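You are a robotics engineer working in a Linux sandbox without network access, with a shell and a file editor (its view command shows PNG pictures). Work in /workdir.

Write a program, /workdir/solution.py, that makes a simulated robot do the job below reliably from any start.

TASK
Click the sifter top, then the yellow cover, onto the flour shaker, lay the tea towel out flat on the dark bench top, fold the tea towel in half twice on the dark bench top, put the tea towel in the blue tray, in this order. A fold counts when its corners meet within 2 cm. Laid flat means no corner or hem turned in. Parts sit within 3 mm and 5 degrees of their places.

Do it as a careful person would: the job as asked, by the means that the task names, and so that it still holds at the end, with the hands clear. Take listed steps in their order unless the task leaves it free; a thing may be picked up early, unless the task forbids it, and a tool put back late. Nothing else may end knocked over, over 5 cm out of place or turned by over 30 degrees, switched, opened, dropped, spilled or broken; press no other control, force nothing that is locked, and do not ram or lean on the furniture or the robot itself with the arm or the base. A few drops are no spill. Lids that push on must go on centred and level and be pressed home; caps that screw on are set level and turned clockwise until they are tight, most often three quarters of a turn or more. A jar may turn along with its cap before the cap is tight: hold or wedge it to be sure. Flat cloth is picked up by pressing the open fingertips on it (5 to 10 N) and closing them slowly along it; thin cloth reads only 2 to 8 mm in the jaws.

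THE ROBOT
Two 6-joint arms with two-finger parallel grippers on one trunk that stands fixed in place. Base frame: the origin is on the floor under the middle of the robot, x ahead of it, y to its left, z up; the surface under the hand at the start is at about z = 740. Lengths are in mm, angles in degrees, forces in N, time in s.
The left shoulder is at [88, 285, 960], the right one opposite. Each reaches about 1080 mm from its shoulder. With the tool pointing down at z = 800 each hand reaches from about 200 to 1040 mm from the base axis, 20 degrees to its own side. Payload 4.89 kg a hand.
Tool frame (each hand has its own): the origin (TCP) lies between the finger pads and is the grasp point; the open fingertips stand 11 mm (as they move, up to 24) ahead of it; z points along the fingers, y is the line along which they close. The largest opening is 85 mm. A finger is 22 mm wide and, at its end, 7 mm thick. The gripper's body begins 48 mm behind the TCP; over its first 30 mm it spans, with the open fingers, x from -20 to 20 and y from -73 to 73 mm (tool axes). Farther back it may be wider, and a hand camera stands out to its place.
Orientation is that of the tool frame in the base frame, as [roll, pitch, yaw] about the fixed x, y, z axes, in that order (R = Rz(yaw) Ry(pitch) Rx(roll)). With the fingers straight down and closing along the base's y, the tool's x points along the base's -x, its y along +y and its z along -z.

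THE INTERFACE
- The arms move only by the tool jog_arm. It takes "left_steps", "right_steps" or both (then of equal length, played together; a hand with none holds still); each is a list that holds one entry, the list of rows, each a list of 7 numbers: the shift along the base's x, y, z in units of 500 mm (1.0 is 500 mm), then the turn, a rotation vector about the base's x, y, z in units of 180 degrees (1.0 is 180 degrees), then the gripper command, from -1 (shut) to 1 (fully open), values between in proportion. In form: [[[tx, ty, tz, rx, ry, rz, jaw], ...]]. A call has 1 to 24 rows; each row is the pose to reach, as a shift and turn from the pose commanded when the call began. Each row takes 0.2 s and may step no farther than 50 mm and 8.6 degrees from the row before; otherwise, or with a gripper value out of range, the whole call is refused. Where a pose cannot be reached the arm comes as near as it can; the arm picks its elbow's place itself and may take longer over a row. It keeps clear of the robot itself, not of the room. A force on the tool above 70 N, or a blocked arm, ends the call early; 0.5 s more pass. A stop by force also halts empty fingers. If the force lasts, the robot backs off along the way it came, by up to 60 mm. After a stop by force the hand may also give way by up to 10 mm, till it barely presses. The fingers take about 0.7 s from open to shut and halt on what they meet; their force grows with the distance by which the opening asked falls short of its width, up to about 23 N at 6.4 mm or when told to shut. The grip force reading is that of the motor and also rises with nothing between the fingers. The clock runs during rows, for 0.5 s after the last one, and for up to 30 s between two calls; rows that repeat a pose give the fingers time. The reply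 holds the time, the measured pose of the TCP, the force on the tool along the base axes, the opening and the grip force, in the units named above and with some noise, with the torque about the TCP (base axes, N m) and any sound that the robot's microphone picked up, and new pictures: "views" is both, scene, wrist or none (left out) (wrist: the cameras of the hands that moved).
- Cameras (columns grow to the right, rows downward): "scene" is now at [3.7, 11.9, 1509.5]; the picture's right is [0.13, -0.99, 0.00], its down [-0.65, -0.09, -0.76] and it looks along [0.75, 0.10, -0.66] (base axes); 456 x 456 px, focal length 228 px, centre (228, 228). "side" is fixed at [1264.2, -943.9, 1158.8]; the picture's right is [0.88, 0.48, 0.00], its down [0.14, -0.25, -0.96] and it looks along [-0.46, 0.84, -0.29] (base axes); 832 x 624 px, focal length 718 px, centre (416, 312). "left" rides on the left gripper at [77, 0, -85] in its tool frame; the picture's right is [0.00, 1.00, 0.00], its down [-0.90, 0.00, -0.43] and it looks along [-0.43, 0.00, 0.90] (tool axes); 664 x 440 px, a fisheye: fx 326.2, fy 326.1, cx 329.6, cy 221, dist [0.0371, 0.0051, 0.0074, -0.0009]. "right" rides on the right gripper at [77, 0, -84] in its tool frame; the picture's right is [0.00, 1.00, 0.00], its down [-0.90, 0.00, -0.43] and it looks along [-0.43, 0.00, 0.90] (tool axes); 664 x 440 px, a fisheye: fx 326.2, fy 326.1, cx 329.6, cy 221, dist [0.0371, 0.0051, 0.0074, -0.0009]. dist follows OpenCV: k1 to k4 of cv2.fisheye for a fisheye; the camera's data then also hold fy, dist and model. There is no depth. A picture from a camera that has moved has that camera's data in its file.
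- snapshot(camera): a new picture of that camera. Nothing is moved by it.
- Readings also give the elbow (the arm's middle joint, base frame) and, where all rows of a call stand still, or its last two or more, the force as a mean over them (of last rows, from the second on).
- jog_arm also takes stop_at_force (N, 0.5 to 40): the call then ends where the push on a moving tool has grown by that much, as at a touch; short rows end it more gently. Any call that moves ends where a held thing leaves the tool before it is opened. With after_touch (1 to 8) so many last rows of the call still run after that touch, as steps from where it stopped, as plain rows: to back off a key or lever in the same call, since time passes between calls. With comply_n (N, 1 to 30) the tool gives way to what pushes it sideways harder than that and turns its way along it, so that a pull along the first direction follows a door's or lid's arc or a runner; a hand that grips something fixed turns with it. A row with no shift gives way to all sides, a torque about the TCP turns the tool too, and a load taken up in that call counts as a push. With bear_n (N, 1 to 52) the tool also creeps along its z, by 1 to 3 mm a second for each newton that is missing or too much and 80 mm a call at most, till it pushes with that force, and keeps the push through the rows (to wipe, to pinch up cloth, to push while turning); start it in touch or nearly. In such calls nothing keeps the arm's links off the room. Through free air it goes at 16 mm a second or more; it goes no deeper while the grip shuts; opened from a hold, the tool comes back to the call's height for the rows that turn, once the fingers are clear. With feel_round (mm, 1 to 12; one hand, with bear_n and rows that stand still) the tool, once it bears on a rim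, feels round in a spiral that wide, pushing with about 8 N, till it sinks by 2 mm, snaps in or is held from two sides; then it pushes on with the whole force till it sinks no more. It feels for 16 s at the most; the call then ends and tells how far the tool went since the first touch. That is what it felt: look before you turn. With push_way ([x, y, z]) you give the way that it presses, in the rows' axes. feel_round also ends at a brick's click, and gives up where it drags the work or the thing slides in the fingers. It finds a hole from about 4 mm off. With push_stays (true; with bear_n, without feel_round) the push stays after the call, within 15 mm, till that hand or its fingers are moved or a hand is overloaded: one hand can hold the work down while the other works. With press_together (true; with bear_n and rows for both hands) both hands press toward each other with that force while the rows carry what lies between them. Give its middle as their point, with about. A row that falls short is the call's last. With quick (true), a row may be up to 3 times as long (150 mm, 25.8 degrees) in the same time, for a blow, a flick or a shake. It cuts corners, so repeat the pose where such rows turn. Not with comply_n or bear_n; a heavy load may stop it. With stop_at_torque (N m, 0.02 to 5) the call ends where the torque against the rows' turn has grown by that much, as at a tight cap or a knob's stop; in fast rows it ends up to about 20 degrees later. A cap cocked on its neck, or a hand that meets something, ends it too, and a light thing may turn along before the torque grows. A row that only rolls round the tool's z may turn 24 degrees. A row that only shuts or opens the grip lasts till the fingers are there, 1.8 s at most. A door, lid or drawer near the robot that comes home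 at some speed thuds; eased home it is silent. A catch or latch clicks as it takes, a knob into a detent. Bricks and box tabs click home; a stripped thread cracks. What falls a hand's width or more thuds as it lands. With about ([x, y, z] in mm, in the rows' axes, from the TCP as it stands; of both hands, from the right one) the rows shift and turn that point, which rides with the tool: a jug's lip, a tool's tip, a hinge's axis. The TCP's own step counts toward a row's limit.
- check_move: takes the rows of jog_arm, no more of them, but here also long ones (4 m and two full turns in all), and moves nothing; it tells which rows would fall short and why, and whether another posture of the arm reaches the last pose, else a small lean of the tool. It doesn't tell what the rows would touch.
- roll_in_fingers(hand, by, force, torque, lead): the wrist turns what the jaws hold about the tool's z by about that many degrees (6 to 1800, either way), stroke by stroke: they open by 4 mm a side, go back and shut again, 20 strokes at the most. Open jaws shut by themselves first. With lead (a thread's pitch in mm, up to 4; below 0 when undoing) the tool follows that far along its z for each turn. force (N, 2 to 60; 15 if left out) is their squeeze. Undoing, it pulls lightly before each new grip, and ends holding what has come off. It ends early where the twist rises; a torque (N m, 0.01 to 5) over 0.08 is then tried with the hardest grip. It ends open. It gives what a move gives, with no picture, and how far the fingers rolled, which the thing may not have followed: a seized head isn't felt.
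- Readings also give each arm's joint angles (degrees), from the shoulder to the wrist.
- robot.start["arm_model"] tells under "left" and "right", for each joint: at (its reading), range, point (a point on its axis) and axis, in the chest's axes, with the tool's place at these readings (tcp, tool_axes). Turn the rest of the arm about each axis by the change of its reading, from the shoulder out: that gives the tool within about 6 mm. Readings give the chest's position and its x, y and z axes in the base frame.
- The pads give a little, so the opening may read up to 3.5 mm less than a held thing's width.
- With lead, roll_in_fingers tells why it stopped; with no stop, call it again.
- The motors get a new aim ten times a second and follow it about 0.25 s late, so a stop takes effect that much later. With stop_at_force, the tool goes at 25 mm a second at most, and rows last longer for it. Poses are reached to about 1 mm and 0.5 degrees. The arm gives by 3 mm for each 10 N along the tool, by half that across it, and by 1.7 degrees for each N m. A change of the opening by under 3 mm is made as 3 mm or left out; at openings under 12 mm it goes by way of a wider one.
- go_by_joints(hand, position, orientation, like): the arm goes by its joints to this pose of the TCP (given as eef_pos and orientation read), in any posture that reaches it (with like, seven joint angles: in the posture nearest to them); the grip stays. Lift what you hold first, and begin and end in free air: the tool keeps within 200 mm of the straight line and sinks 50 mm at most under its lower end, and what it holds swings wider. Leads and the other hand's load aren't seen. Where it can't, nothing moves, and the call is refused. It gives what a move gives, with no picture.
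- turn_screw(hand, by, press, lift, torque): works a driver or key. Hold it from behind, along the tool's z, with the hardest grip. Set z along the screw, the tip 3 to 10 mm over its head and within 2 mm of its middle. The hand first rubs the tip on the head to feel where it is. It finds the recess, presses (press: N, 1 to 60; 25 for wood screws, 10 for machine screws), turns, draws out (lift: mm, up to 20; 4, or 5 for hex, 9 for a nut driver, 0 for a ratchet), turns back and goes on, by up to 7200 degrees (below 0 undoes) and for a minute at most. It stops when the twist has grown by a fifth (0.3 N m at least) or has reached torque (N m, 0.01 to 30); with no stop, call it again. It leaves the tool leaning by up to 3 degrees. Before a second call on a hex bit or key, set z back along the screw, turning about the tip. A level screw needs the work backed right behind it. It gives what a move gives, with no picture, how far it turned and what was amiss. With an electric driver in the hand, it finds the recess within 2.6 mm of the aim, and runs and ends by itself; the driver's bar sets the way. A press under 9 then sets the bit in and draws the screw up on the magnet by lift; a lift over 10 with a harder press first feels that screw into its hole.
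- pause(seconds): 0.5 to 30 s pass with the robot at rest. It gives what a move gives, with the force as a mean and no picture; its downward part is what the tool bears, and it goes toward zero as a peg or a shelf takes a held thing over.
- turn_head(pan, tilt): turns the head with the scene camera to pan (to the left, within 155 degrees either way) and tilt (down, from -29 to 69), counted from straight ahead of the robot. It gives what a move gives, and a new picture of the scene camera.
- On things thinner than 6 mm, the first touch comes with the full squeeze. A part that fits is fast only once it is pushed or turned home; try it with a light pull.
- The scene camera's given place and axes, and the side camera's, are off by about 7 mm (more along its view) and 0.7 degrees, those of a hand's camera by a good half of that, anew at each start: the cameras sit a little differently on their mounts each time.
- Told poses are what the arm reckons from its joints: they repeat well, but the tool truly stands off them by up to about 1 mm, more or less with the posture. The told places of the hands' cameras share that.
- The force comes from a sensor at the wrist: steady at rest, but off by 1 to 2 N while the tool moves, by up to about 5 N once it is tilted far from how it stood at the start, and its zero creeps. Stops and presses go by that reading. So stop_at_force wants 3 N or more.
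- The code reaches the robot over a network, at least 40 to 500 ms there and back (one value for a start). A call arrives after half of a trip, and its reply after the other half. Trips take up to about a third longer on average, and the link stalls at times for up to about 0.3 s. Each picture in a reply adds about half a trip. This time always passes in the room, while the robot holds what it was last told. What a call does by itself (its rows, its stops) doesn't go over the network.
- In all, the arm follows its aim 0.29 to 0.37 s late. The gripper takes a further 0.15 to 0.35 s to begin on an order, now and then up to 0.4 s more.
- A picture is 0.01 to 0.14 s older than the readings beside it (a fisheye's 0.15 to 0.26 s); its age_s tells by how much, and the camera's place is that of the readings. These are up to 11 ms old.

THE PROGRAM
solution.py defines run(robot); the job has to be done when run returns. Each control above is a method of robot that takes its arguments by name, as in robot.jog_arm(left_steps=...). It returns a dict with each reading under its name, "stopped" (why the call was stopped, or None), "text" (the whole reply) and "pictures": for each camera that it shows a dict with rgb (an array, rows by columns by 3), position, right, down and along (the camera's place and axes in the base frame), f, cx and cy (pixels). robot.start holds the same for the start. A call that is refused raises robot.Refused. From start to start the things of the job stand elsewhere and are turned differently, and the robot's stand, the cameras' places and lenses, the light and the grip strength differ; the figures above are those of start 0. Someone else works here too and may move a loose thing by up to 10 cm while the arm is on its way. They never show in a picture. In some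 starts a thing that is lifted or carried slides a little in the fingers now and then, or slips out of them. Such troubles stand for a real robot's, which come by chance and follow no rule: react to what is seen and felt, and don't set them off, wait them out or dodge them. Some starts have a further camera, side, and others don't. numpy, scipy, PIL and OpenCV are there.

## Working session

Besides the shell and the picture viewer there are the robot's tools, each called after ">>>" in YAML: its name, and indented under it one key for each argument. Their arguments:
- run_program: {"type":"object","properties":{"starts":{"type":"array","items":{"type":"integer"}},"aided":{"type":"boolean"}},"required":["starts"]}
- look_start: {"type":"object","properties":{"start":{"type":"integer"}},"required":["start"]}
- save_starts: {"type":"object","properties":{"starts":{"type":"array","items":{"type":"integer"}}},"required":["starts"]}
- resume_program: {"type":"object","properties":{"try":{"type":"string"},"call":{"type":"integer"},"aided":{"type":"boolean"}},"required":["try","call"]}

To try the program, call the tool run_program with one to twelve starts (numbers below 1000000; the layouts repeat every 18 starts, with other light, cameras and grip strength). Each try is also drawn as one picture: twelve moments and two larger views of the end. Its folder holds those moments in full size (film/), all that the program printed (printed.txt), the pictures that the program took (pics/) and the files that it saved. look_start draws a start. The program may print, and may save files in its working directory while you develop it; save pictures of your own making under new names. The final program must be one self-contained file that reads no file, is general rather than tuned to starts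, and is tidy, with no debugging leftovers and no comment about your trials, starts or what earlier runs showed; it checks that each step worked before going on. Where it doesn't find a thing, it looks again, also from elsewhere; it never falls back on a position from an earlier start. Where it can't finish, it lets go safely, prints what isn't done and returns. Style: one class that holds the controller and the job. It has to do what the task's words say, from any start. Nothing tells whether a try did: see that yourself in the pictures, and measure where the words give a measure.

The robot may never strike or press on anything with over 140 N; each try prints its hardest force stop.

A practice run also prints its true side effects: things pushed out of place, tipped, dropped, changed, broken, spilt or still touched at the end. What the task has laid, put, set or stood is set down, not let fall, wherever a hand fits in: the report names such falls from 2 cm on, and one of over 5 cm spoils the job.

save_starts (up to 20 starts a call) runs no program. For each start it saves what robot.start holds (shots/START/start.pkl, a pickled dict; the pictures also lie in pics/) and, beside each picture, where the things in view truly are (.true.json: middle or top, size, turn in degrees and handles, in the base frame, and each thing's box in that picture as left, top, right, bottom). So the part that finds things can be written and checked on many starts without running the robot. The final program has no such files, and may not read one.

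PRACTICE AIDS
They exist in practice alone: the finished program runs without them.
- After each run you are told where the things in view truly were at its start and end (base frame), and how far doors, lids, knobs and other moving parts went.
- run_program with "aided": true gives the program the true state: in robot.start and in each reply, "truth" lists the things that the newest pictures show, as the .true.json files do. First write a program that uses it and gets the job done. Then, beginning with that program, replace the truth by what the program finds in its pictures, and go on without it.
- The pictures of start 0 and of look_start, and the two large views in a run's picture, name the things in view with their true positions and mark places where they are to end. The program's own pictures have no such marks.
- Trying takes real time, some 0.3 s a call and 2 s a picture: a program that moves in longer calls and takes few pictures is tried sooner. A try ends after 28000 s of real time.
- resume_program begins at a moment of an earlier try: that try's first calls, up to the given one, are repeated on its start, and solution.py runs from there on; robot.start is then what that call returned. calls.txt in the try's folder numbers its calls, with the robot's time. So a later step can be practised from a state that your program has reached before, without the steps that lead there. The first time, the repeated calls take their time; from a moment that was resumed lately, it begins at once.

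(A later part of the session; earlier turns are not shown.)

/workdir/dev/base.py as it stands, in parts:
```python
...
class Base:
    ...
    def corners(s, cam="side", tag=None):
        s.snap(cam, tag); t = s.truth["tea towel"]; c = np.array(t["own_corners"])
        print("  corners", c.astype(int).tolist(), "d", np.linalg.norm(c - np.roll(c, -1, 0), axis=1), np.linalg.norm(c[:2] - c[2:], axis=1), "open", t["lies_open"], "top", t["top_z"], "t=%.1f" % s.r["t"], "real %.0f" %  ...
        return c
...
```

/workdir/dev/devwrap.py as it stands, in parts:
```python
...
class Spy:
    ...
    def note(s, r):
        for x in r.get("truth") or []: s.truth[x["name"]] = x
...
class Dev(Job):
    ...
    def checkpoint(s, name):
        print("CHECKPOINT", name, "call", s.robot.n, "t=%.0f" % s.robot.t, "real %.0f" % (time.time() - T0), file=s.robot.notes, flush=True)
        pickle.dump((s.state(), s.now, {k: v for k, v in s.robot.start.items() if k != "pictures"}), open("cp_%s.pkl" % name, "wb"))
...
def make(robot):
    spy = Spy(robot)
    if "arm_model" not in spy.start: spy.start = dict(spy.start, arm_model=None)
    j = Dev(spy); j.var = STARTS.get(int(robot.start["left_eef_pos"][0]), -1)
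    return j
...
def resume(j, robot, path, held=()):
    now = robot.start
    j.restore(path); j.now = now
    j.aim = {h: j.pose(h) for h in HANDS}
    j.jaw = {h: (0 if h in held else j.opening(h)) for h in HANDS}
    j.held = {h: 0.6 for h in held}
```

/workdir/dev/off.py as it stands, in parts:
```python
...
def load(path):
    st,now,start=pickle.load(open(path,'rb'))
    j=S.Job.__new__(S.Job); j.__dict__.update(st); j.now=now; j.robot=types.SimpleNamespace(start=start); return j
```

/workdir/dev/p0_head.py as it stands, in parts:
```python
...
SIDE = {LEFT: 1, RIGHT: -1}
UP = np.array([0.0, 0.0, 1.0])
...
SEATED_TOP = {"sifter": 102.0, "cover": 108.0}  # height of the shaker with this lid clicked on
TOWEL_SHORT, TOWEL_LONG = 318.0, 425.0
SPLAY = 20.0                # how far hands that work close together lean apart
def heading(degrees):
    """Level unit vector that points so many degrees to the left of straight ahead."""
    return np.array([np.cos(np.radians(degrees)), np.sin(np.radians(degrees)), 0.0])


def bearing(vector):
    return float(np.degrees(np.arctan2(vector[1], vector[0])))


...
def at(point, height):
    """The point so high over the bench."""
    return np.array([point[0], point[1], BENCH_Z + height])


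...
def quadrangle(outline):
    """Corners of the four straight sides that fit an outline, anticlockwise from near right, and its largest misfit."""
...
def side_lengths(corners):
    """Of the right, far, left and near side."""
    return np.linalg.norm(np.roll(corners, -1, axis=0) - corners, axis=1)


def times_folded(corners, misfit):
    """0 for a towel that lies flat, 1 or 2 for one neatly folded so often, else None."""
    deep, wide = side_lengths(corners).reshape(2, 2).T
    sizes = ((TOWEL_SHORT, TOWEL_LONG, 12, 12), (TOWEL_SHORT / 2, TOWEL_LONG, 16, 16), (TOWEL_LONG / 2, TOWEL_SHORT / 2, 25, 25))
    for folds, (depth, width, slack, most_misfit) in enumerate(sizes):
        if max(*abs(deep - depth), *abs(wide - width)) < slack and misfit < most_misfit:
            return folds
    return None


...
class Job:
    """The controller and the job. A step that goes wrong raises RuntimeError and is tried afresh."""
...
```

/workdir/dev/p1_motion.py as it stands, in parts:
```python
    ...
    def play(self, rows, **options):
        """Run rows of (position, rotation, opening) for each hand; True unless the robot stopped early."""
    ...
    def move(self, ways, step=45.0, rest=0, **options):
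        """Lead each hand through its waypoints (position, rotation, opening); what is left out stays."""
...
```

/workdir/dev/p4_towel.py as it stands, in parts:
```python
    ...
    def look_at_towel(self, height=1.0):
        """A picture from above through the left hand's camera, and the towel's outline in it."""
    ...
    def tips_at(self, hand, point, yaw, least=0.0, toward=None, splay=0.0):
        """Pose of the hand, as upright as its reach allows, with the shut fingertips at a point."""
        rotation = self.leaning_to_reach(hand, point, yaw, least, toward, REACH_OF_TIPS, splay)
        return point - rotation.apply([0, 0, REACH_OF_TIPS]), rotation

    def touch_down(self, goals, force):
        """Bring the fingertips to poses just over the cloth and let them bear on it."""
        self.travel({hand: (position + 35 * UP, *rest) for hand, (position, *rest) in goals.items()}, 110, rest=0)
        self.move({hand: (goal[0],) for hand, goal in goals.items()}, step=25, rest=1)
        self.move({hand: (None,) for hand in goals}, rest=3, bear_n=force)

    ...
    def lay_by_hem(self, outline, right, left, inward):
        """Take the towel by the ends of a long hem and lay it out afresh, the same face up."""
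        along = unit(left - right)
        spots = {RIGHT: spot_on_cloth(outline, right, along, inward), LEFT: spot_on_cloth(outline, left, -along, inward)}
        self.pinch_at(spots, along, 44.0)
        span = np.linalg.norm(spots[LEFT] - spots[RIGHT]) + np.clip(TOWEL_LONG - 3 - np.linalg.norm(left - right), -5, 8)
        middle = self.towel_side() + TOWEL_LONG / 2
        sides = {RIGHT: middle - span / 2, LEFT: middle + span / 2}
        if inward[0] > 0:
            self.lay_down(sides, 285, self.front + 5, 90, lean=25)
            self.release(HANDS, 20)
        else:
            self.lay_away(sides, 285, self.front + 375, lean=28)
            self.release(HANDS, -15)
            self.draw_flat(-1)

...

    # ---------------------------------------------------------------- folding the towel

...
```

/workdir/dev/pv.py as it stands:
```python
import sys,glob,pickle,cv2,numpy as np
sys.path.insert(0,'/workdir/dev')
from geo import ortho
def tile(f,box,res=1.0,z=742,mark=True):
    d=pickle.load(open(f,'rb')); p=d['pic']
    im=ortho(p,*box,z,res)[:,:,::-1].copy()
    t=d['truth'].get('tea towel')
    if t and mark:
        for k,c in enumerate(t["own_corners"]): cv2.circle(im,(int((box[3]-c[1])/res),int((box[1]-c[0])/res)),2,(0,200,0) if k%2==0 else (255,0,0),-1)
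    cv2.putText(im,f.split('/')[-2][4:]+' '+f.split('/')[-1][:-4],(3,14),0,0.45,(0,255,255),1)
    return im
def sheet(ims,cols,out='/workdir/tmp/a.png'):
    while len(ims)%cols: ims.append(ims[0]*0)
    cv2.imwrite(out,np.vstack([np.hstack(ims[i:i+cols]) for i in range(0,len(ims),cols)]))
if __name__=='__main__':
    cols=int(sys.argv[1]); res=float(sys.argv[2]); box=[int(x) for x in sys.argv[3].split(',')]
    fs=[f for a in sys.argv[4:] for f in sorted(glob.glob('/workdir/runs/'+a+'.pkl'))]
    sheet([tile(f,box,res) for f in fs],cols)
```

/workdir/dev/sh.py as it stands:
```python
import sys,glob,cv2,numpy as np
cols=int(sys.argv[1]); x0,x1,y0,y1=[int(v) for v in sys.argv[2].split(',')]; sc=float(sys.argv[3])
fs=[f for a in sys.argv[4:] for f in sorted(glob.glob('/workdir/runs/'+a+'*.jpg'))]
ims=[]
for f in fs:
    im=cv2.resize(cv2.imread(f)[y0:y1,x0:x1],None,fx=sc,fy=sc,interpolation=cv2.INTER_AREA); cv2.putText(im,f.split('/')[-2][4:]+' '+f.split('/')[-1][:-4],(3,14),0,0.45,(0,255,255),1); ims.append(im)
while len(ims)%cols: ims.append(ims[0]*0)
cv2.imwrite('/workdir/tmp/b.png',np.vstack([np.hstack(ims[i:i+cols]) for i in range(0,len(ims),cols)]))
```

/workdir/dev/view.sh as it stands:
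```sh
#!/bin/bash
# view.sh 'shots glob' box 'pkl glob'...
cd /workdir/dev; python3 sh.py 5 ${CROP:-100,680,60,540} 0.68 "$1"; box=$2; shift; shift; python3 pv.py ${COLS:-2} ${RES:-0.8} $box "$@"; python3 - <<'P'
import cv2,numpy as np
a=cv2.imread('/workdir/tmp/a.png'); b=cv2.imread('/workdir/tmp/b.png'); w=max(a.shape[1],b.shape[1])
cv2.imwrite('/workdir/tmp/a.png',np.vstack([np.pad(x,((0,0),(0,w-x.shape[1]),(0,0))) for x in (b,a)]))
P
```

View /workdir/tmp/a.png

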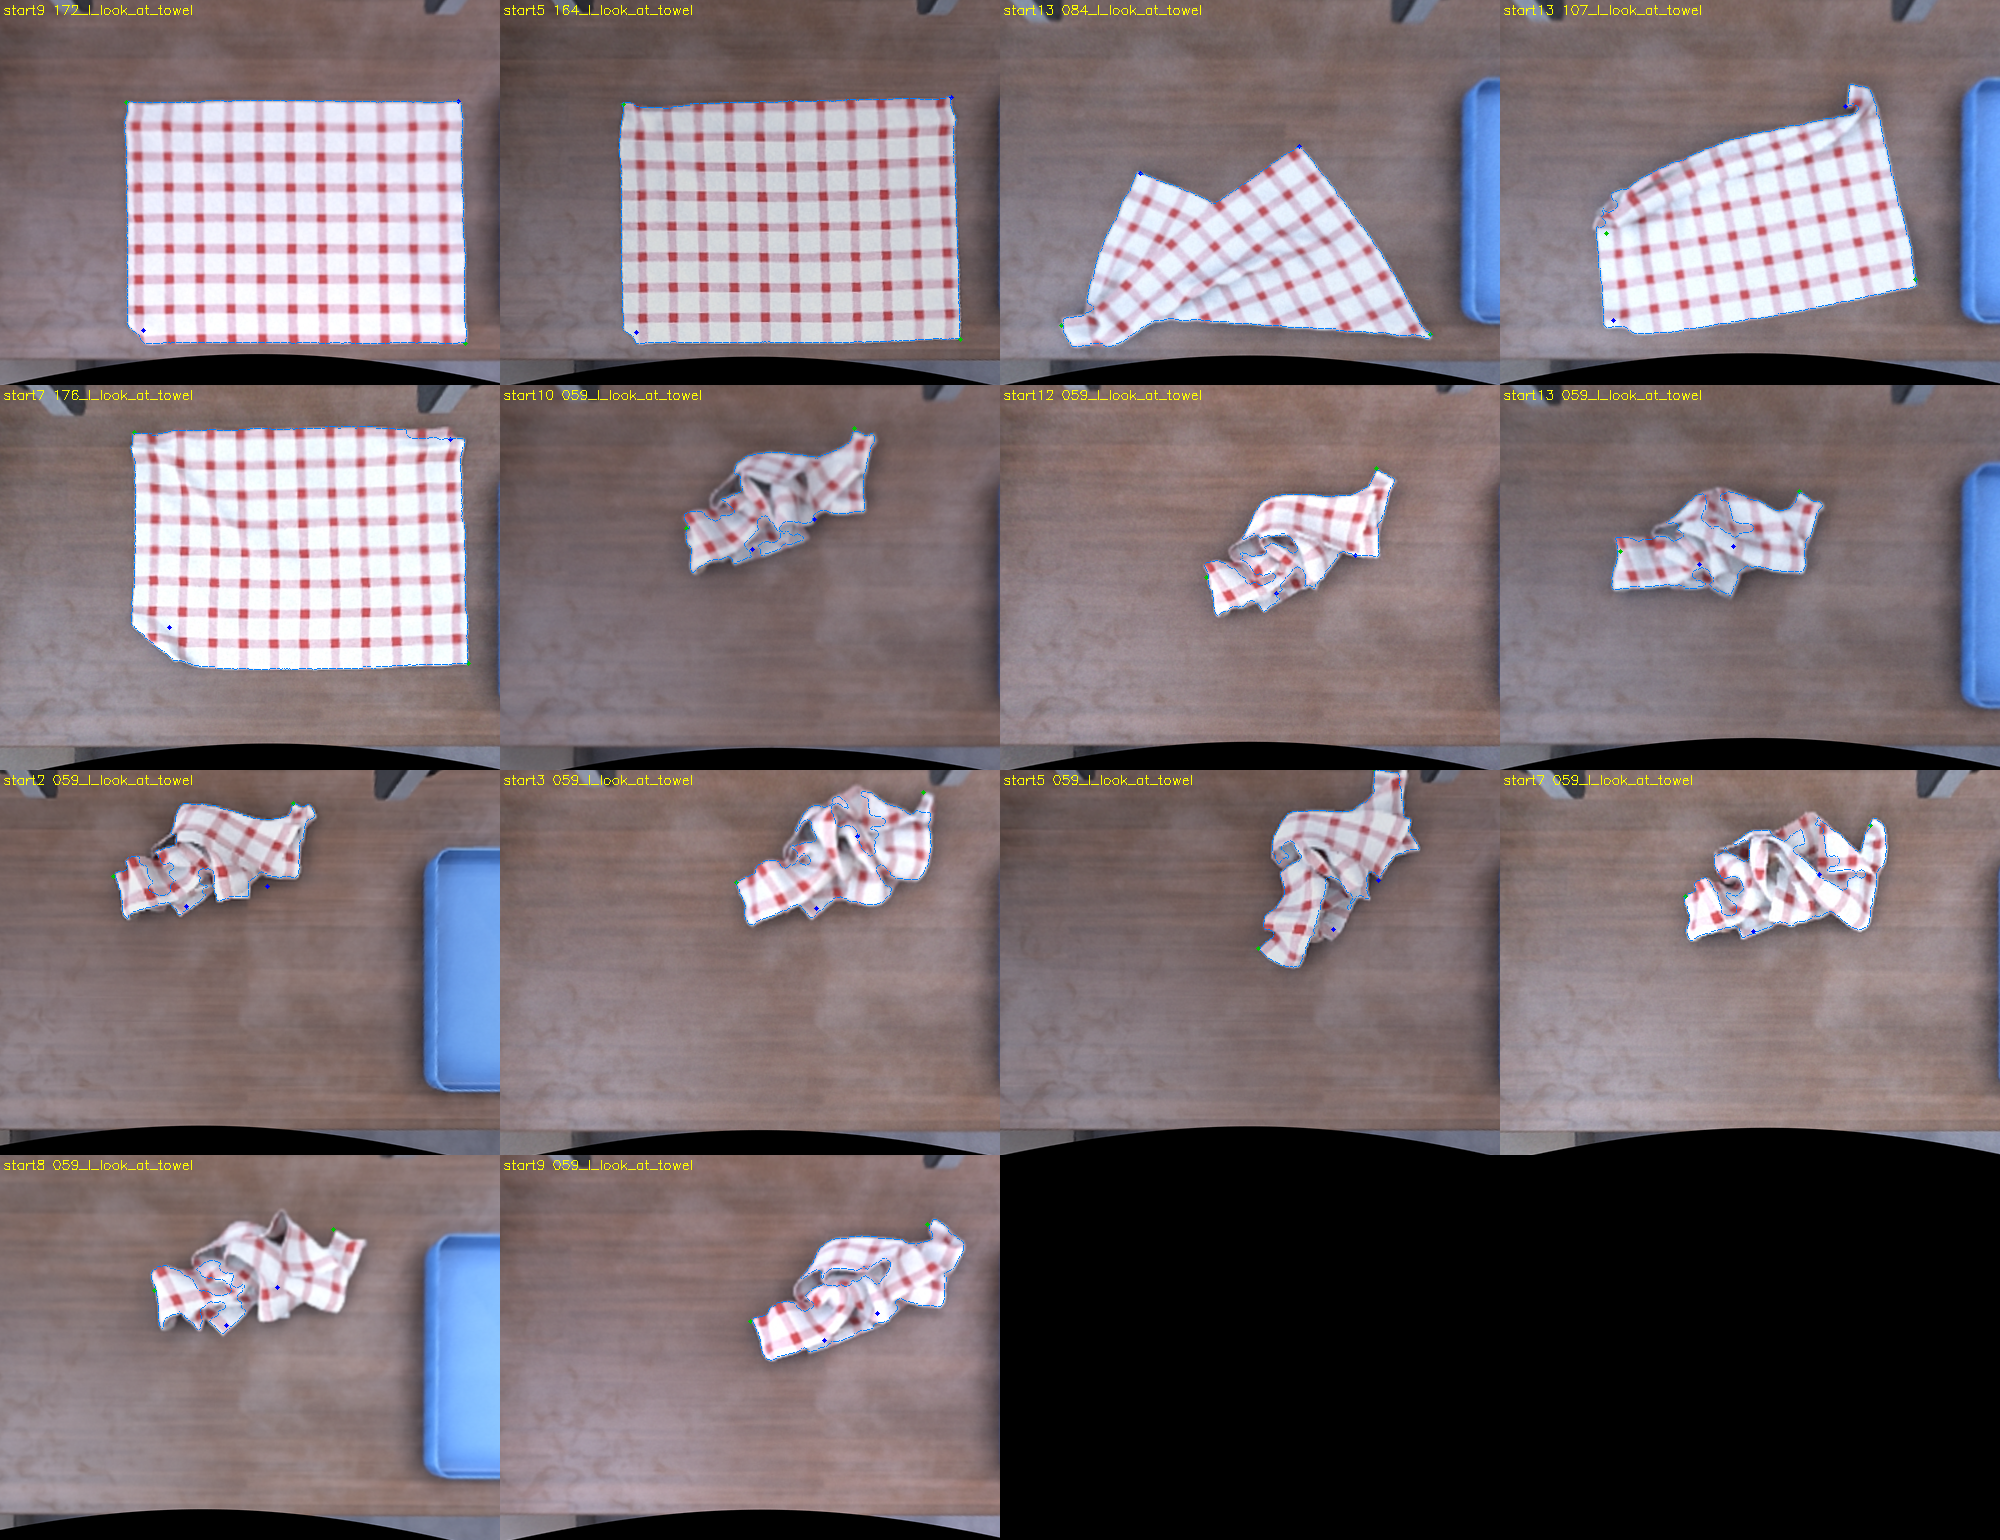

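```bash
cd /workdir/dev; python3 - <<'P'
s=open('p0_head.py').read()
s=s.replace("TOWEL_SHORT, TOWEL_LONG = 318.0, 425.0","TOWEL_SHORT, TOWEL_LONG = 315.0, 428.0")
s=s.replace("sizes = ((TOWEL_SHORT, TOWEL_LONG, 12, 12), (TOWEL_SHORT / 2, TOWEL_LONG, 16, 16), (TOWEL_LONG / 2, TOWEL_SHORT / 2, 25, 25))",
 "sizes = ((TOWEL_SHORT, TOWEL_LONG + 5, 10, 9), (TOWEL_SHORT / 2, TOWEL_LONG + 5, 14, 16), (TOWEL_LONG / 2, TOWEL_SHORT / 2, 25, 25))")
open('p0_head.py','w').write(s)
s=open('p4_towel.py').read()
s=s.replace("np.clip(TOWEL_LONG - 3 - np","np.clip(TOWEL_LONG - 6 - np")
open('p4_towel.py','w').write(s)
s=open('devwrap.py').read()
s+='''def resume_at(j, robot, run, tag):
    import glob
    resume(j, robot, "/workdir/runs/%s/cp_lids.pkl" % run)
    st = pickle.load(open(glob.glob("/workdir/runs/%s/%s*.pkl" % (run, tag))[0], "rb"))["state"]
    j.__dict__.update({k: v for k, v in st.items() if k not in ("aim", "jaw", "held")})
def look(j, h=1.0):
    picture, outline = j.look_at_towel(h); corners, misfit = quadrangle(outline)
    j.note("look", str(times_folded(corners, misfit)), side_lengths(corners), misfit, np.linalg.norm(corners[:, None] - outline, axis=2).min(1))
    j.pic, j.outline = picture, outline
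    return corners
'''
open('devwrap.py','w').write(s)
P
cat > r7.py <<'P'
def run(robot):
    j = make(robot); VERBOSE[0] = True
    try:
        resume_at(j, robot, "017_start7", "184")
        c = look(j)
        j.lay_by_hem(j.outline, c[1], c[2], np.array([-1.0, 0]))
        c = look(j)
        j.checkpoint("ironed")
    except Exception:
        print(traceback.format_exc()[-400:], file=j.robot.notes, flush=True)
P
./mk.sh p0_head.py p1_motion.py p2_vision.py p3_lids.py p4_towel.py devwrap.py r7.py; ls ../runs/017_start7/*.pkl | tail -5; grep -n "^18[2-5]" ../runs/017_start7/calls.txt | cut -c1-150
```

```text
ok
../runs/017_start7/146_r_trail.pkl
../runs/017_start7/161_l_look_at_towel.pkl
../runs/017_start7/176_l_look_at_towel.pkl
../runs/017_start7/184_l_look_at_towel.pkl
../runs/017_start7/cp_lids.pkl
182:182 454.1 s jog_arm
183:183 457.9 s jog_arm
184:184 458.2 s snapshot
```

>>> resume_program:
  try: "017_start7"
  call: 184
  aided: true

```text
start 7: the program ran to its end; ended at 525 s after 27 calls; force stops 0; side effects: none; picture: runs/035_start7/film.png
truly, at the start (base frame, mm): flour shaker middle [920.0, 410.0, 784.0], turned 164.0 degrees; sifter top middle [774.0, 506.0, 751.0], turned 6.0 degrees; shaker cover middle [672.0, 404.0, 747.0], turned -39.0 degrees; tea towel middle [890.0, 154.0, 762.0], its own corners [[881.0, 279.0, 743.0], [835.0, 191.0, 741.0], [973.0, 38.0, 759.0], [909.0, 105.0, 749.0]], 20% lying open; dark bench top top [885.0, 100.0, 740.0], turned -90.0 degrees; linen tray top [780.0, -245.0, 744.0], turned -90.0 degrees
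truly, at the end (base frame, mm): flour shaker middle [925.0, 575.0, 784.0], turned 165.0 degrees; sifter top middle [925.0, 575.0, 831.0], turned 7.0 degrees; shaker cover middle [925.0, 575.0, 841.0], turned -38.0 degrees; tea towel middle [758.0, 139.0, 741.0], its own corners [[917.0, 354.0, 741.0], [602.0, 356.0, 741.0], [600.0, -79.0, 741.0], [898.0, -62.0, 741.0]], 100% lying open; dark bench top top [885.0, 100.0, 740.0], turned -90.0 degrees; linen tray top [780.0, -245.0, 744.0], turned -90.0 degrees; blue tray middle [780.0, -245.0, 755.0], turned -90.0 degrees
```

```bash
cd /workdir/dev; cat ../runs/035_start7/notes.txt; COLS=3 RES=0.9 ./view.sh '035_start7/s' 545,1005,-130,420 '035_start7/*look*'
```

```text
look #3 t461 None [315,434,316,436] 34 [3,12,4,34] | open 0.99 top 12 sides [268 394 299 417]
pinch #8 t481 [24,31] [24,31] 
   hang [[553, 356, 1040], [560, 327, 812], [531, -77, 787], [545, -60, 1043]]
   away [[965, 356, 747], [681, 354, 741], [681, -78, 741], [950, -59, 742]]
laid #19 t506 436 | open 0.98 top 14 sides [302 432 291 411]
look #27 t524 None [317,435,316,436] 13 [4,13,2,4] | open 1.00 top 9 sides [315 435 298 416]
CHECKPOINT ironed call 27 t=524 real 1488
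```

View /workdir/tmp/a.png

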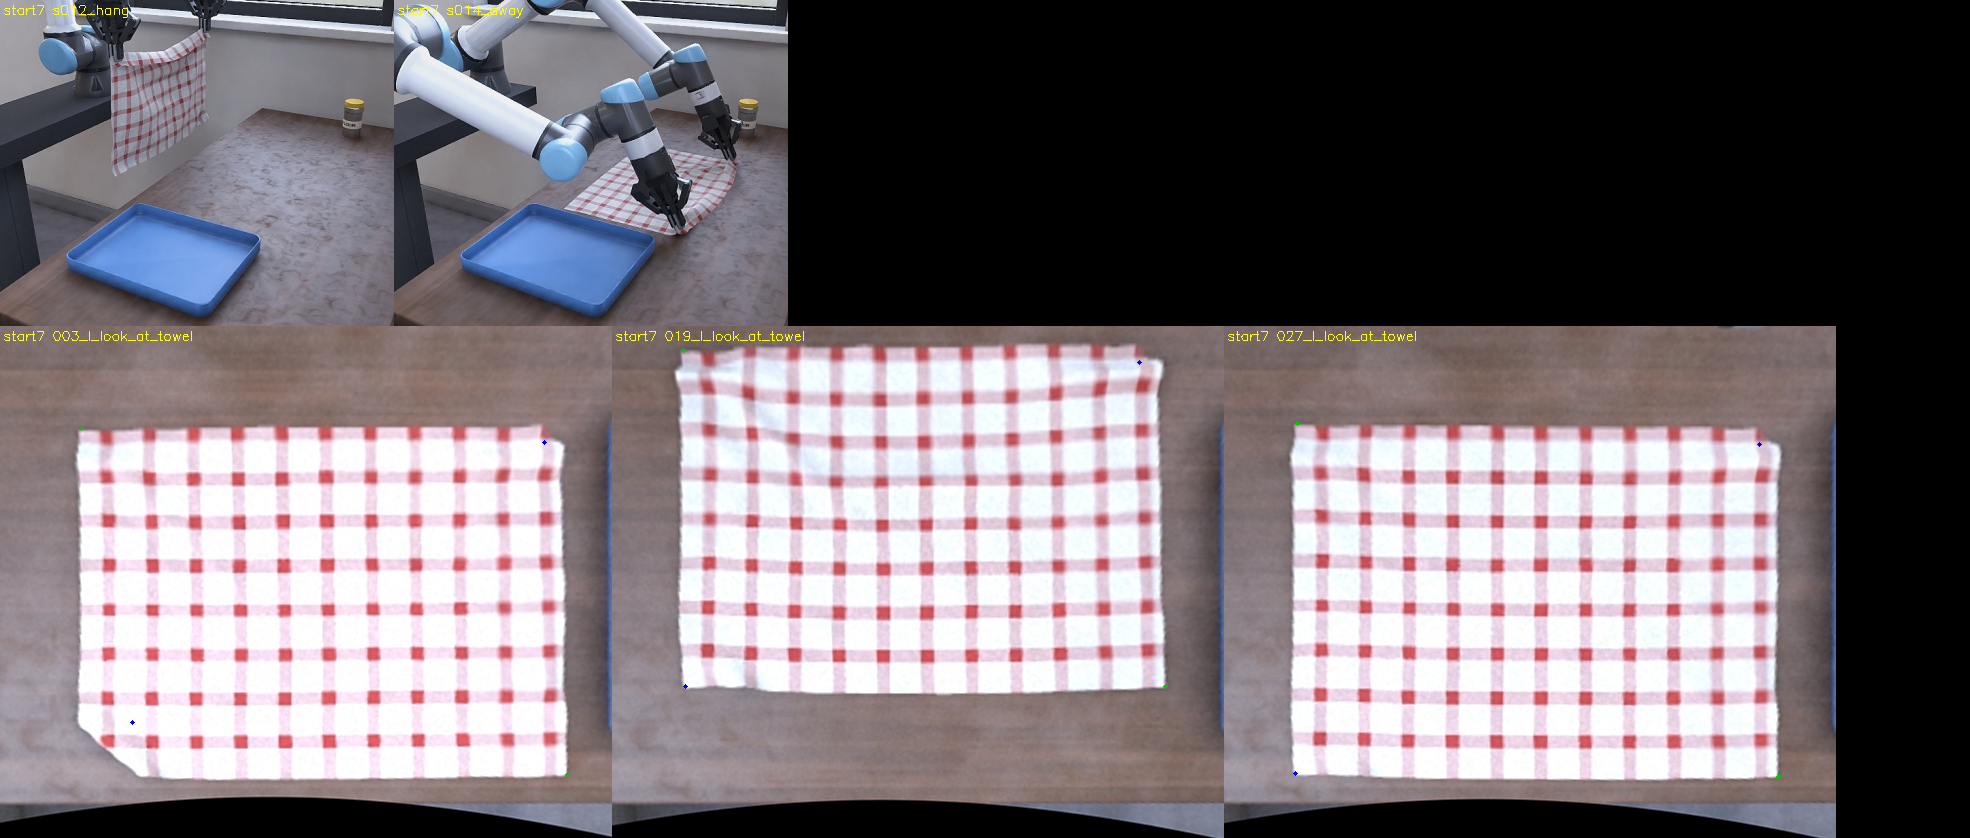

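```bash
cd /workdir/dev; ls ../runs/017_start3/s*.jpg ../runs/017_start5/s*.jpg ../runs/017_start9/s*.jpg| xargs -n1 basename | tr '\n' ' '; python3 sh.py 4 250,610,230,480 1.4 '017_start3/s14?_hang' '017_start3/s19?_hang' '017_start3/s19?_down' '017_start13/s13?_hang' '017_start5/s14?_hang' '017_start5/s17?_hang' '017_start9/s15?_hang'  '017_start2/s15?_hang'
```

```text
s090_hang.jpg s092_down.jpg s105_hang.jpg s107_down.jpg s123_hang.jpg s125_away.jpg s146_hang.jpg s148_down.jpg s169_hang.jpg s171_away.jpg s192_hang.jpg s194_down.jpg s077_hang.jpg s079_down.jpg s092_hang.jpg s094_away.jpg s126_hang.jpg s128_away.jpg s149_hang.jpg s151_away.jpg s172_hang.jpg s174_away.jpg s090_hang.jpg s092_down.jpg s116_hang.jpg s118_away.jpg s134_hang.jpg s136_down.jpg s157_hang.jpg s159_away.jpg 
```

View /workdir/tmp/b.png

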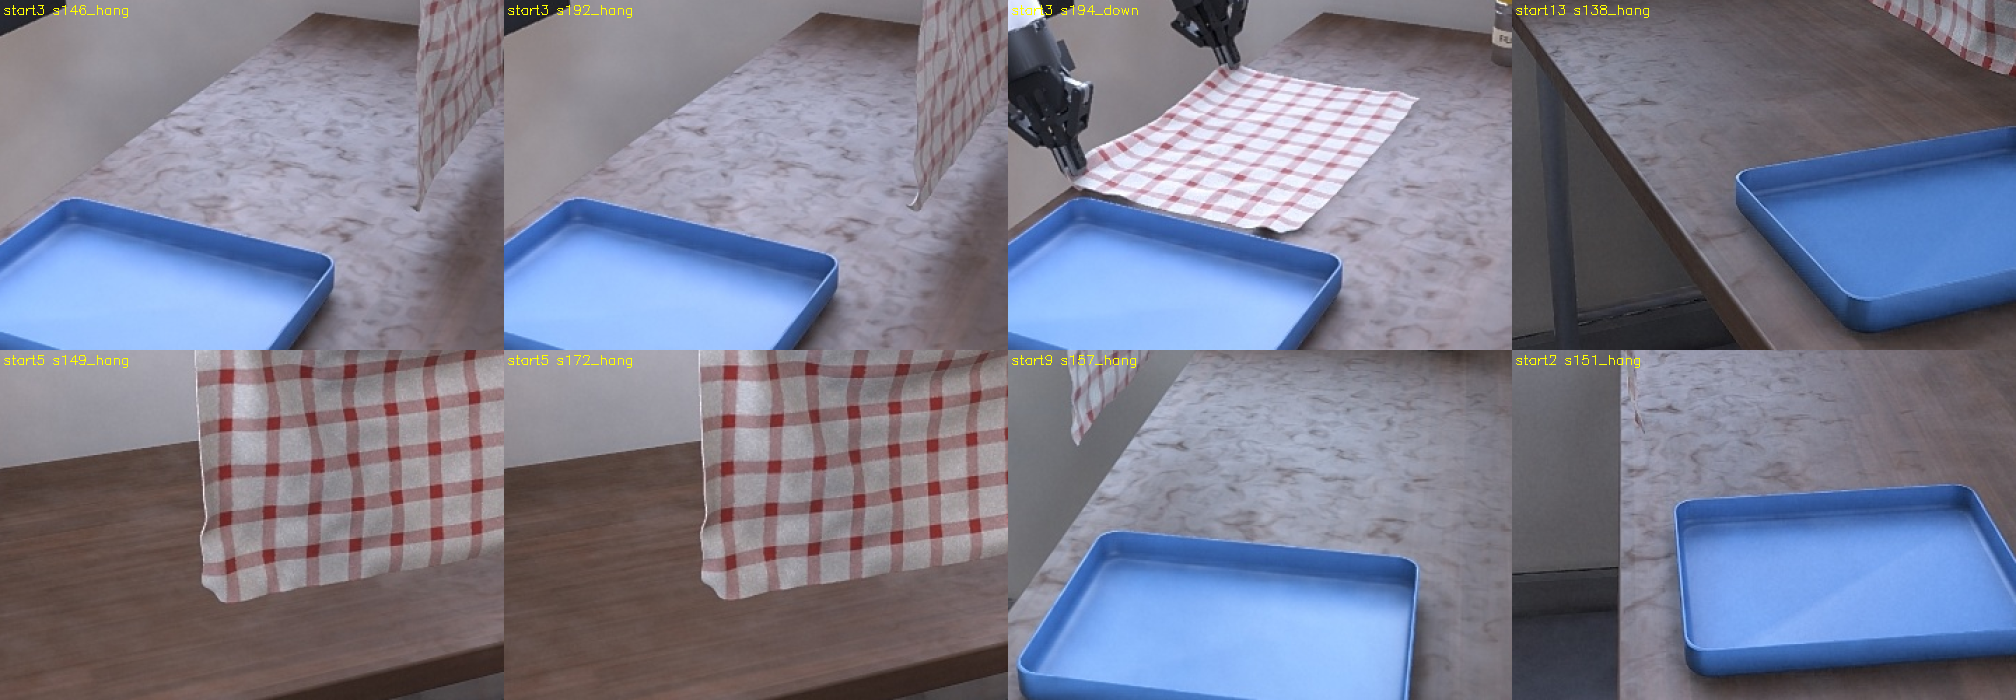

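```bash
cd /workdir/dev; python3 - <<'P'
s=open('p4_towel.py').read()
new='''    def turn_round(self, corners):
        """Twirl the spread towel half round under two fingertips; its right corners pass over the bench's edge."""
        start = corners.mean(0)
        wide = np.array([self.front + 205, self.tray[:, 1].max() + 280])
        first = bearing(corners[[0, 3]].sum(0) - corners[1:3].sum(0)) % 360
        ways = {hand: [] for hand in HANDS}
        for angle in np.linspace(first, 0, 25):
            middle = start + (wide - start) * min(1, (first - angle) / 30)
            for hand, side in SIDE.items():
                point = at(middle, 6) + side * 100 * heading(angle)
                ways[hand].append((*self.tips_at(hand, point, angle - 90), 0))
        self.touch_down({hand: way[0] for hand, way in ways.items()}, 5)
        self.play({hand: [(position + (self.aim[hand][0] - way[0][0]) * UP, *rest) for position, *rest in way[1:]]
                   for hand, way in ways.items()}, bear_n=5)
        self.shot("turned")
        self.move({hand: (self.aim[hand][0] + 60 * UP,) for hand in HANDS})

'''
i=s.index('    # ---------------------------------------------------------------- folding the towel')
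open('p4_towel.py','w').write(s[:i]+new+s[i:])
P
cat > r7.py <<'P'
def run(robot):
    j = make(robot); VERBOSE[0] = True
    try:
        resume_at(j, robot, "017_start7", "184")
        c = look(j)
        j.turn_round(c)
        c = look(j)
    except Exception:
        print(traceback.format_exc()[-400:], file=j.robot.notes, flush=True)
P
./mk.sh p0_head.py p1_motion.py p2_vision.py p3_lids.py p4_towel.py devwrap.py r7.py; python3 - <<'P'
import sys,pickle,numpy as np
sys.path.insert(0,'/workdir')
from solution import *
class R: pass
r=R(); r.start=pickle.load(open('/workdir/shots/0/start.pkl','rb'))
j=Job(r); j.left_end=800; j.front=575
for y0,y1 in ((144,152),(214,252)):
  start=np.array([755,y0]); wide=np.array([780,y1]); first=180
  for hand,side in SIDE.items():
    out=[]
    for angle in np.linspace(first,0,25):
        middle = start + (wide - start) * min(1, (first - angle) / 30)
        p,rot=j.tips_at(hand,at(middle,6)+side*100*heading(angle),angle-90)
        out.append(int(np.degrees(np.arccos(-rot.apply([0,0,1])[2])).round()))
    print(hand,out)
P
```

```text
ok<stdin>:14: RuntimeWarning: invalid value encountered in arccos
Traceback (most recent call last):
  File "<stdin>", line 14, in <module>
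ValueError: cannot convert float NaN to integer
```

```bash
cd /workdir/dev; python3 - <<'P'
import sys,pickle,numpy as np
sys.path.insert(0,'/workdir')
from solution import *
class R: pass
r=R(); r.start=pickle.load(open('/workdir/shots/0/start.pkl','rb'))
j=Job(r); j.left_end=800; j.front=575
for y0,y1 in ((144,152),(214,252)):
  start=np.array([755,y0]); wide=np.array([780,y1]); first=180
  for hand,side in SIDE.items():
    out=[]
    for angle in np.linspace(first,0,25):
        middle = start + (wide - start) * min(1, (first - angle) / 30)
        p,rot=j.tips_at(hand,at(middle,6)+side*100*heading(angle),angle-90)
        out.append(int(np.degrees(np.arccos(min(1,-rot.apply([0,0,1])[2]))).round()))
    print(hand,out)
P
```

```text
left [0, 0, 0, 0, 0, 0, 0, 0, 0, 0, 0, 0, 0, 0, 0, 0, 0, 0, 0, 0, 0, 0, 0, 0, 0]
right [16, 16, 16, 12, 12, 8, 8, 4, 4, 0, 0, 0, 0, 0, 0, 0, 0, 0, 0, 0, 0, 0, 0, 0, 0]
left [0, 0, 0, 0, 0, 0, 0, 0, 0, 0, 0, 0, 0, 0, 0, 0, 0, 0, 0, 0, 0, 0, 0, 0, 0]
right [24, 28, 28, 28, 24, 24, 20, 16, 12, 12, 8, 8, 4, 0, 0, 0, 0, 0, 0, 0, 0, 0, 0, 0, 4]
```

```bash
cd /workdir/dev; python3 - <<'P'
s=open('p4_towel.py').read()
s=s.replace("self.play({hand: [(position + (self.aim[hand][0] - way[0][0]) * UP, *rest)","self.move({hand: [(position + (self.aim[hand][0] - way[0][0]) * UP, *rest)")
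open('p4_towel.py','w').write(s)
P
./mk.sh p0_head.py p1_motion.py p2_vision.py p3_lids.py p4_towel.py devwrap.py r7.py
```

```text
ok
```

>>> resume_program:
  try: "017_start7"
  call: 184
  aided: true

```text
start 7: the program ran to its end; ended at 488 s after 13 calls; force stops 0; side effects: none; picture: runs/036_start7/film.png
truly, at the start (base frame, mm): flour shaker middle [920.0, 410.0, 784.0], turned 164.0 degrees; sifter top middle [774.0, 506.0, 751.0], turned 6.0 degrees; shaker cover middle [672.0, 404.0, 747.0], turned -39.0 degrees; tea towel middle [890.0, 154.0, 762.0], its own corners [[881.0, 279.0, 743.0], [835.0, 191.0, 741.0], [973.0, 38.0, 759.0], [909.0, 105.0, 749.0]], 20% lying open; dark bench top top [885.0, 100.0, 740.0], turned -90.0 degrees; linen tray top [780.0, -245.0, 744.0], turned -90.0 degrees
truly, at the end (base frame, mm): flour shaker middle [925.0, 575.0, 784.0], turned 165.0 degrees; sifter top middle [925.0, 575.0, 831.0], turned 7.0 degrees; shaker cover middle [925.0, 575.0, 841.0], turned -38.0 degrees; tea towel middle [785.0, 155.0, 745.0], its own corners [[721.0, -65.0, 741.0], [935.0, 93.0, 741.0], [861.0, 373.0, 741.0], [572.0, 249.0, 739.0]], 77% lying open; dark bench top top [885.0, 100.0, 740.0], turned -90.0 degrees; linen tray top [780.0, -245.0, 744.0], turned -90.0 degrees; blue tray middle [780.0, -245.0, 755.0], turned -90.0 degrees
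```

```bash
cd /workdir/dev; cat ../runs/036_start7/notes.txt; cut -c1-260 ../runs/036_start7/log.txt; COLS=3 RES=0.9 ./view.sh '036_start7/s' 545,1005,-130,420 '036_start7/*look*'
```

```text
look #3 t461 None [315,433,315,437] 35 [3,12,2,35] | open 0.99 top 12 sides [268 394 299 417]
   turned [[721, -65, 741], [935, 93, 741], [861, 373, 741], [572, 248, 739]]
look #13 t487 None [290,338,315,355] 23 [3,23,2,11] | open 0.77 top 45 sides [266 289 314 347]
1 t=459.6 look>look_at_towel {} | r [745.2, -364.4, 1090.1] F[0.0, -0.5, 0.1] w85.2 g0.0 
2 t=461.4 look>look_at_towel>travel {} | l [764.4, 179.9, 1139.9] F[0.2, -0.2, -0.6] w85.2 g0.1 
3 snapshot {'camera': 'left'} look_at_towel>picture>picture
4 t=466.4 turn_round>touch_down>travel {} | l [655.8, 128.3, 805.0] F[0.0, -0.1, 0.5] w0.0 g23.3 | r [850.5, 127.5, 804.7] F[0.4, 0.4, -0.7] w0.0 g25.4 
5 t=468.0 turn_round>touch_down {} | l [655.9, 128.3, 770.5] F[0.1, -0.2, 0.4] w0.0 g22.8 | r [851.7, 127.4, 769.2] F[-0.3, 0.2, -0.3] w0.0 g25.3 
6 t=469.8 turn_round>touch_down {'bear_n': 5} | l [655.9, 128.1, 764.8] F[-0.7, 0.3, 4.9] w0.0 g23.4 | r [852.7, 128.3, 765.6] F[-0.5, -0.2, 4.8] w0.0 g25.0 
7 t=475.6 turn_round {'bear_n': 5} | l [867.0, 204.4, 764.7] F[-0.3, 1.3, 4.4] w0.0 g22.4 | r [693.9, 104.1, 764.9] F[0.8, -0.8, 3.3] w0.0 g24.6 
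8 t=477.4 turn_round {'bear_n': 5} | l [878.9, 154.1, 764.9] F[0.2, 2.0, 5.1] w0.0 g22.5 | r [679.7, 153.3, 764.9] F[-0.3, -1.8, 5.6] w0.0 g25.0 
9 snapshot {'camera': 'side'} turn_round>_shot
10 t=479.3 turn_round {} | l [878.2, 153.8, 822.3] F[-0.2, -0.3, -0.9] w0.0 g22.5 | r [679.2, 154.4, 822.0] F[0.2, -0.1, -0.6] w0.0 g24.9 
11 t=483.1 look>look_at_towel {} | r [744.1, -364.0, 1087.6] F[-0.1, -0.1, 0.1] w84.8 g0.0 
12 t=487.1 look>look_at_towel>travel {} | l [763.8, 179.4, 1137.6] F[0.3, -0.2, -0.2] w85.2 g0.0 
13 snapshot {'camera': 'left'} look_at_towel>picture>picture
```

View /workdir/tmp/a.png

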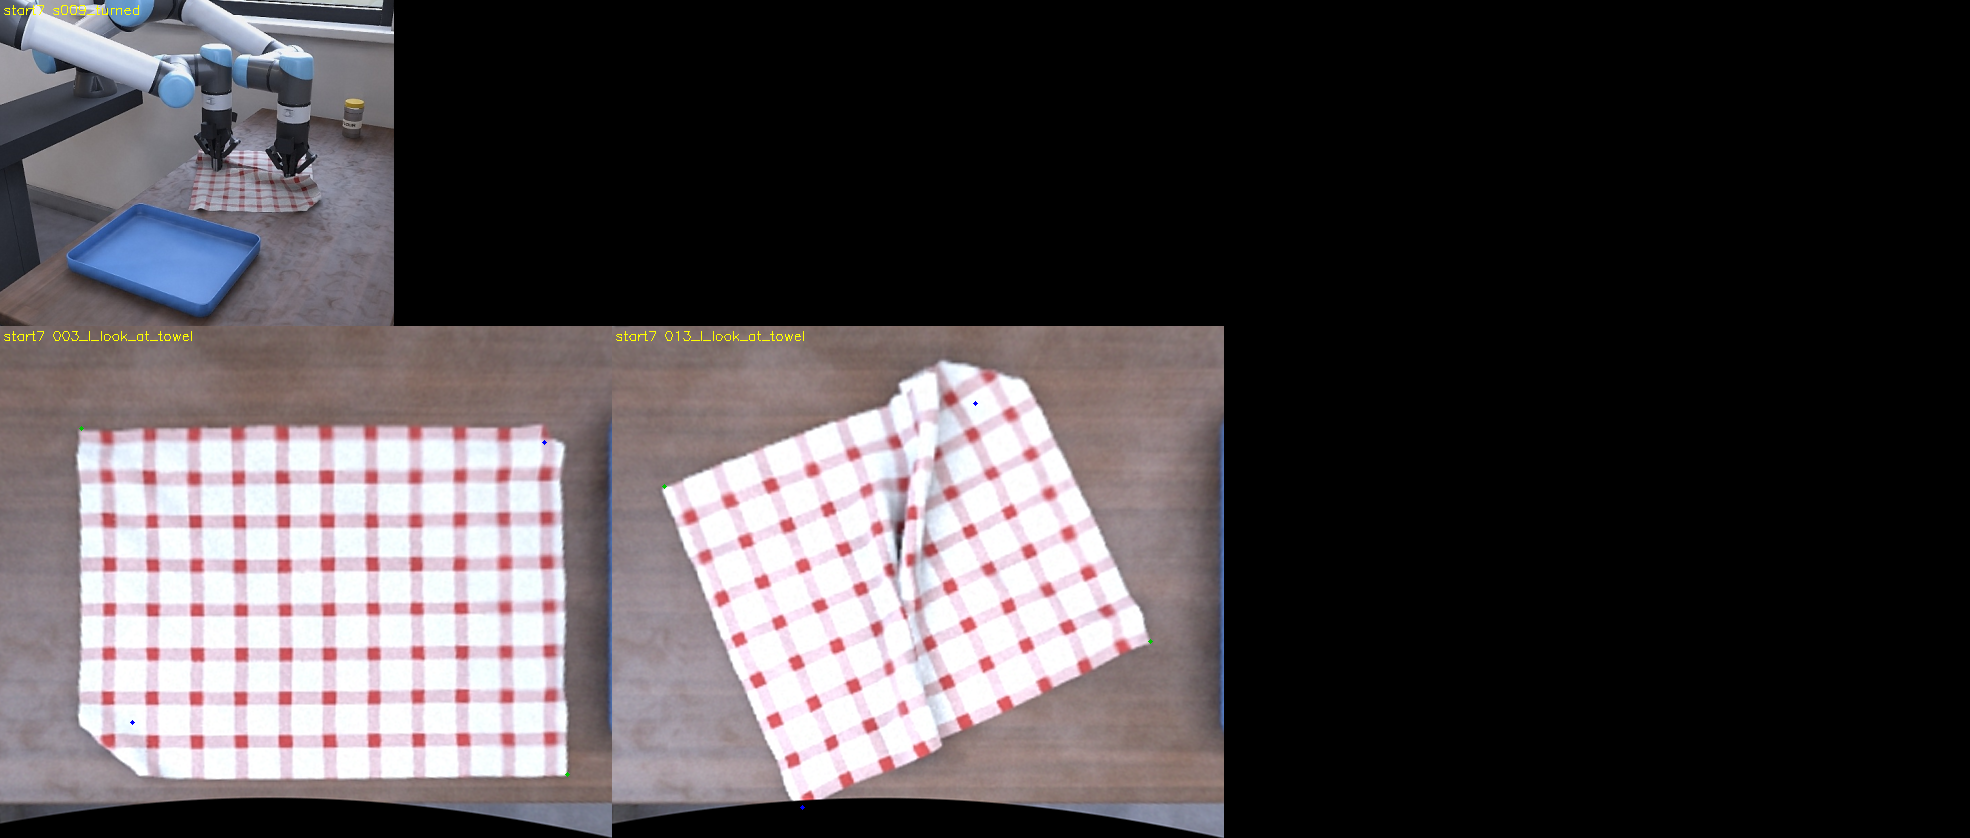

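```bash
cd /workdir/dev; sed -n 92,103p ../runs/017_start12/log.txt | cut -c1-420; echo; sed -n 149,158p ../runs/017_start10/log.txt | cut -c1-330; python3 pv.py 6 2.0 520,1120,-180,700 '017_start7/*trail*' '017_start10/*trail*' '017_start12/*trail*'
```

```text
92 t=191.9 do_towel>shake_out>trail {} | l [629.3, 508.2, 790.1] F[0.4, -0.2, -0.3] w2.4 g40.0 
93 t=192.9 do_towel>shake_out>trail {} | l [621.4, 532.1, 776.7] F[0.1, -0.6, 0.3] w2.4 g39.8 
94 t=196.0 do_towel>shake_out>trail {} | r [726.5, 59.6, 1030.6] F[0.3, -0.1, -0.1] w85.3 g0.0 
95 snapshot {'camera': 'right'} trail>picture>picture
96 t=199.0 pinch>touch_down>travel {} | r [747.3, 85.9, 983.4] F[0.6, 0.5, -0.2] w40.0 g0.1 ['right hand out of reach, approached as far as the arm can: row 6 (row 6: joint 3 at its end (1 is at the shoulder); short by 9.0 mm and 5.0 degrees)']
97 t=200.2 pinch_tip>pinch>touch_down {} | r [752.7, 93.3, 961.9] F[0.5, 0.3, 0.4] w40.0 g0.0 ['right hand out of reach, approached as far as the arm can: row 2 (row 2: joint 3 at its end (1 is at the shoulder); short by 24.0 mm and 0.0 degrees)']
98 t=201.8 pinch_tip>pinch>touch_down {'bear_n': 7} | r [752.6, 90.8, 951.3] F[0.5, 0.3, 0.2] w40.0 g0.1 
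99 t=205.6 shake_out>pinch_tip>pinch {'bear_n': 7} | r [753.5, 85.9, 928.2] F[0.4, 0.2, 0.0] w0.0 g29.6 
100 t=206.6 shake_out>pinch_tip>pinch {} | r [753.6, 86.2, 948.3] F[0.5, 0.4, -0.3] w0.0 g30.2 
101 t=208.2 do_towel>hands_off>lead {} | l [726.6, 532.8, 788.9] F[0.0, 0.4, 0.1] w2.4 g40.1 
102 t=209.8 hands_off>let_go>set_jaws {} | l [726.5, 532.8, 788.8] F[0.1, 0.4, 0.4] w40.5 g0.0 | r [753.6, 86.1, 948.5] F[0.9, 0.5, -0.6] w40.0 g0.1 
103 t=211.2 do_towel>hands_off {} | l [726.0, 532.6, 889.6] F[0.0, -0.4, -0.4] w40.5 g0.0 | r [753.6, 86.0, 948.4] F[0.9, 0.3, -0.2] w40.0 g0.1 

149 t=390.6 do_towel>shake_out>trail {} | l [619.8, 532.8, 776.6] F[0.1, -0.5, -0.1] w2.4 g30.2 
150 t=394.0 do_towel>shake_out>trail {} | r [724.8, 60.0, 1029.4] F[0.0, -0.5, 0.0] w85.1 g0.1 
151 snapshot {'camera': 'right'} trail>picture>picture
152 t=397.6 pinch>touch_down>travel {} | r [835.6, 208.0, 809.0] F[-0.3, 0.7, 2.7] w31.9 g0.1 
153 t=399.3 pinch_tip>pinch>touch_down {} | r [836.0, 207.8, 773.7] F[0.4, 0.7, 2.5] w31.9 g0.0 
154 t=401.3 pinch_tip>pinch>touch_down {'bear_n': 7} | r [838.9, 207.4, 769.7] F[0.0, 0.1, 3.3] w31.9 g0.1 
155 t=410.0 shake_out>pinch_tip>pinch {'bear_n': 7} | r [844.5, 206.7, 766.4] F[1.4, 0.7, 7.8] w0.0 g24.1 
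156 t=411.4 shake_out>pinch_tip>pinch {} | r [844.2, 206.7, 782.5] F[0.1, 0.9, 2.4] w0.0 g23.8 
157 t=413.4 do_towel>hands_off>lead {} | l [724.8, 532.7, 789.6] F[0.1, 0.3, -0.2] w2.4 g29.8 
158 t=415.3 hands_off>let_go>set_jaws {} | l [724.6, 532.9, 789.6] F[0.0, 0.1, 0.0] w40.5 g0.0 | r [844.2, 206.2, 783.3] F[0.2, 0.8, 2.4] w40.0 g0.1 
```

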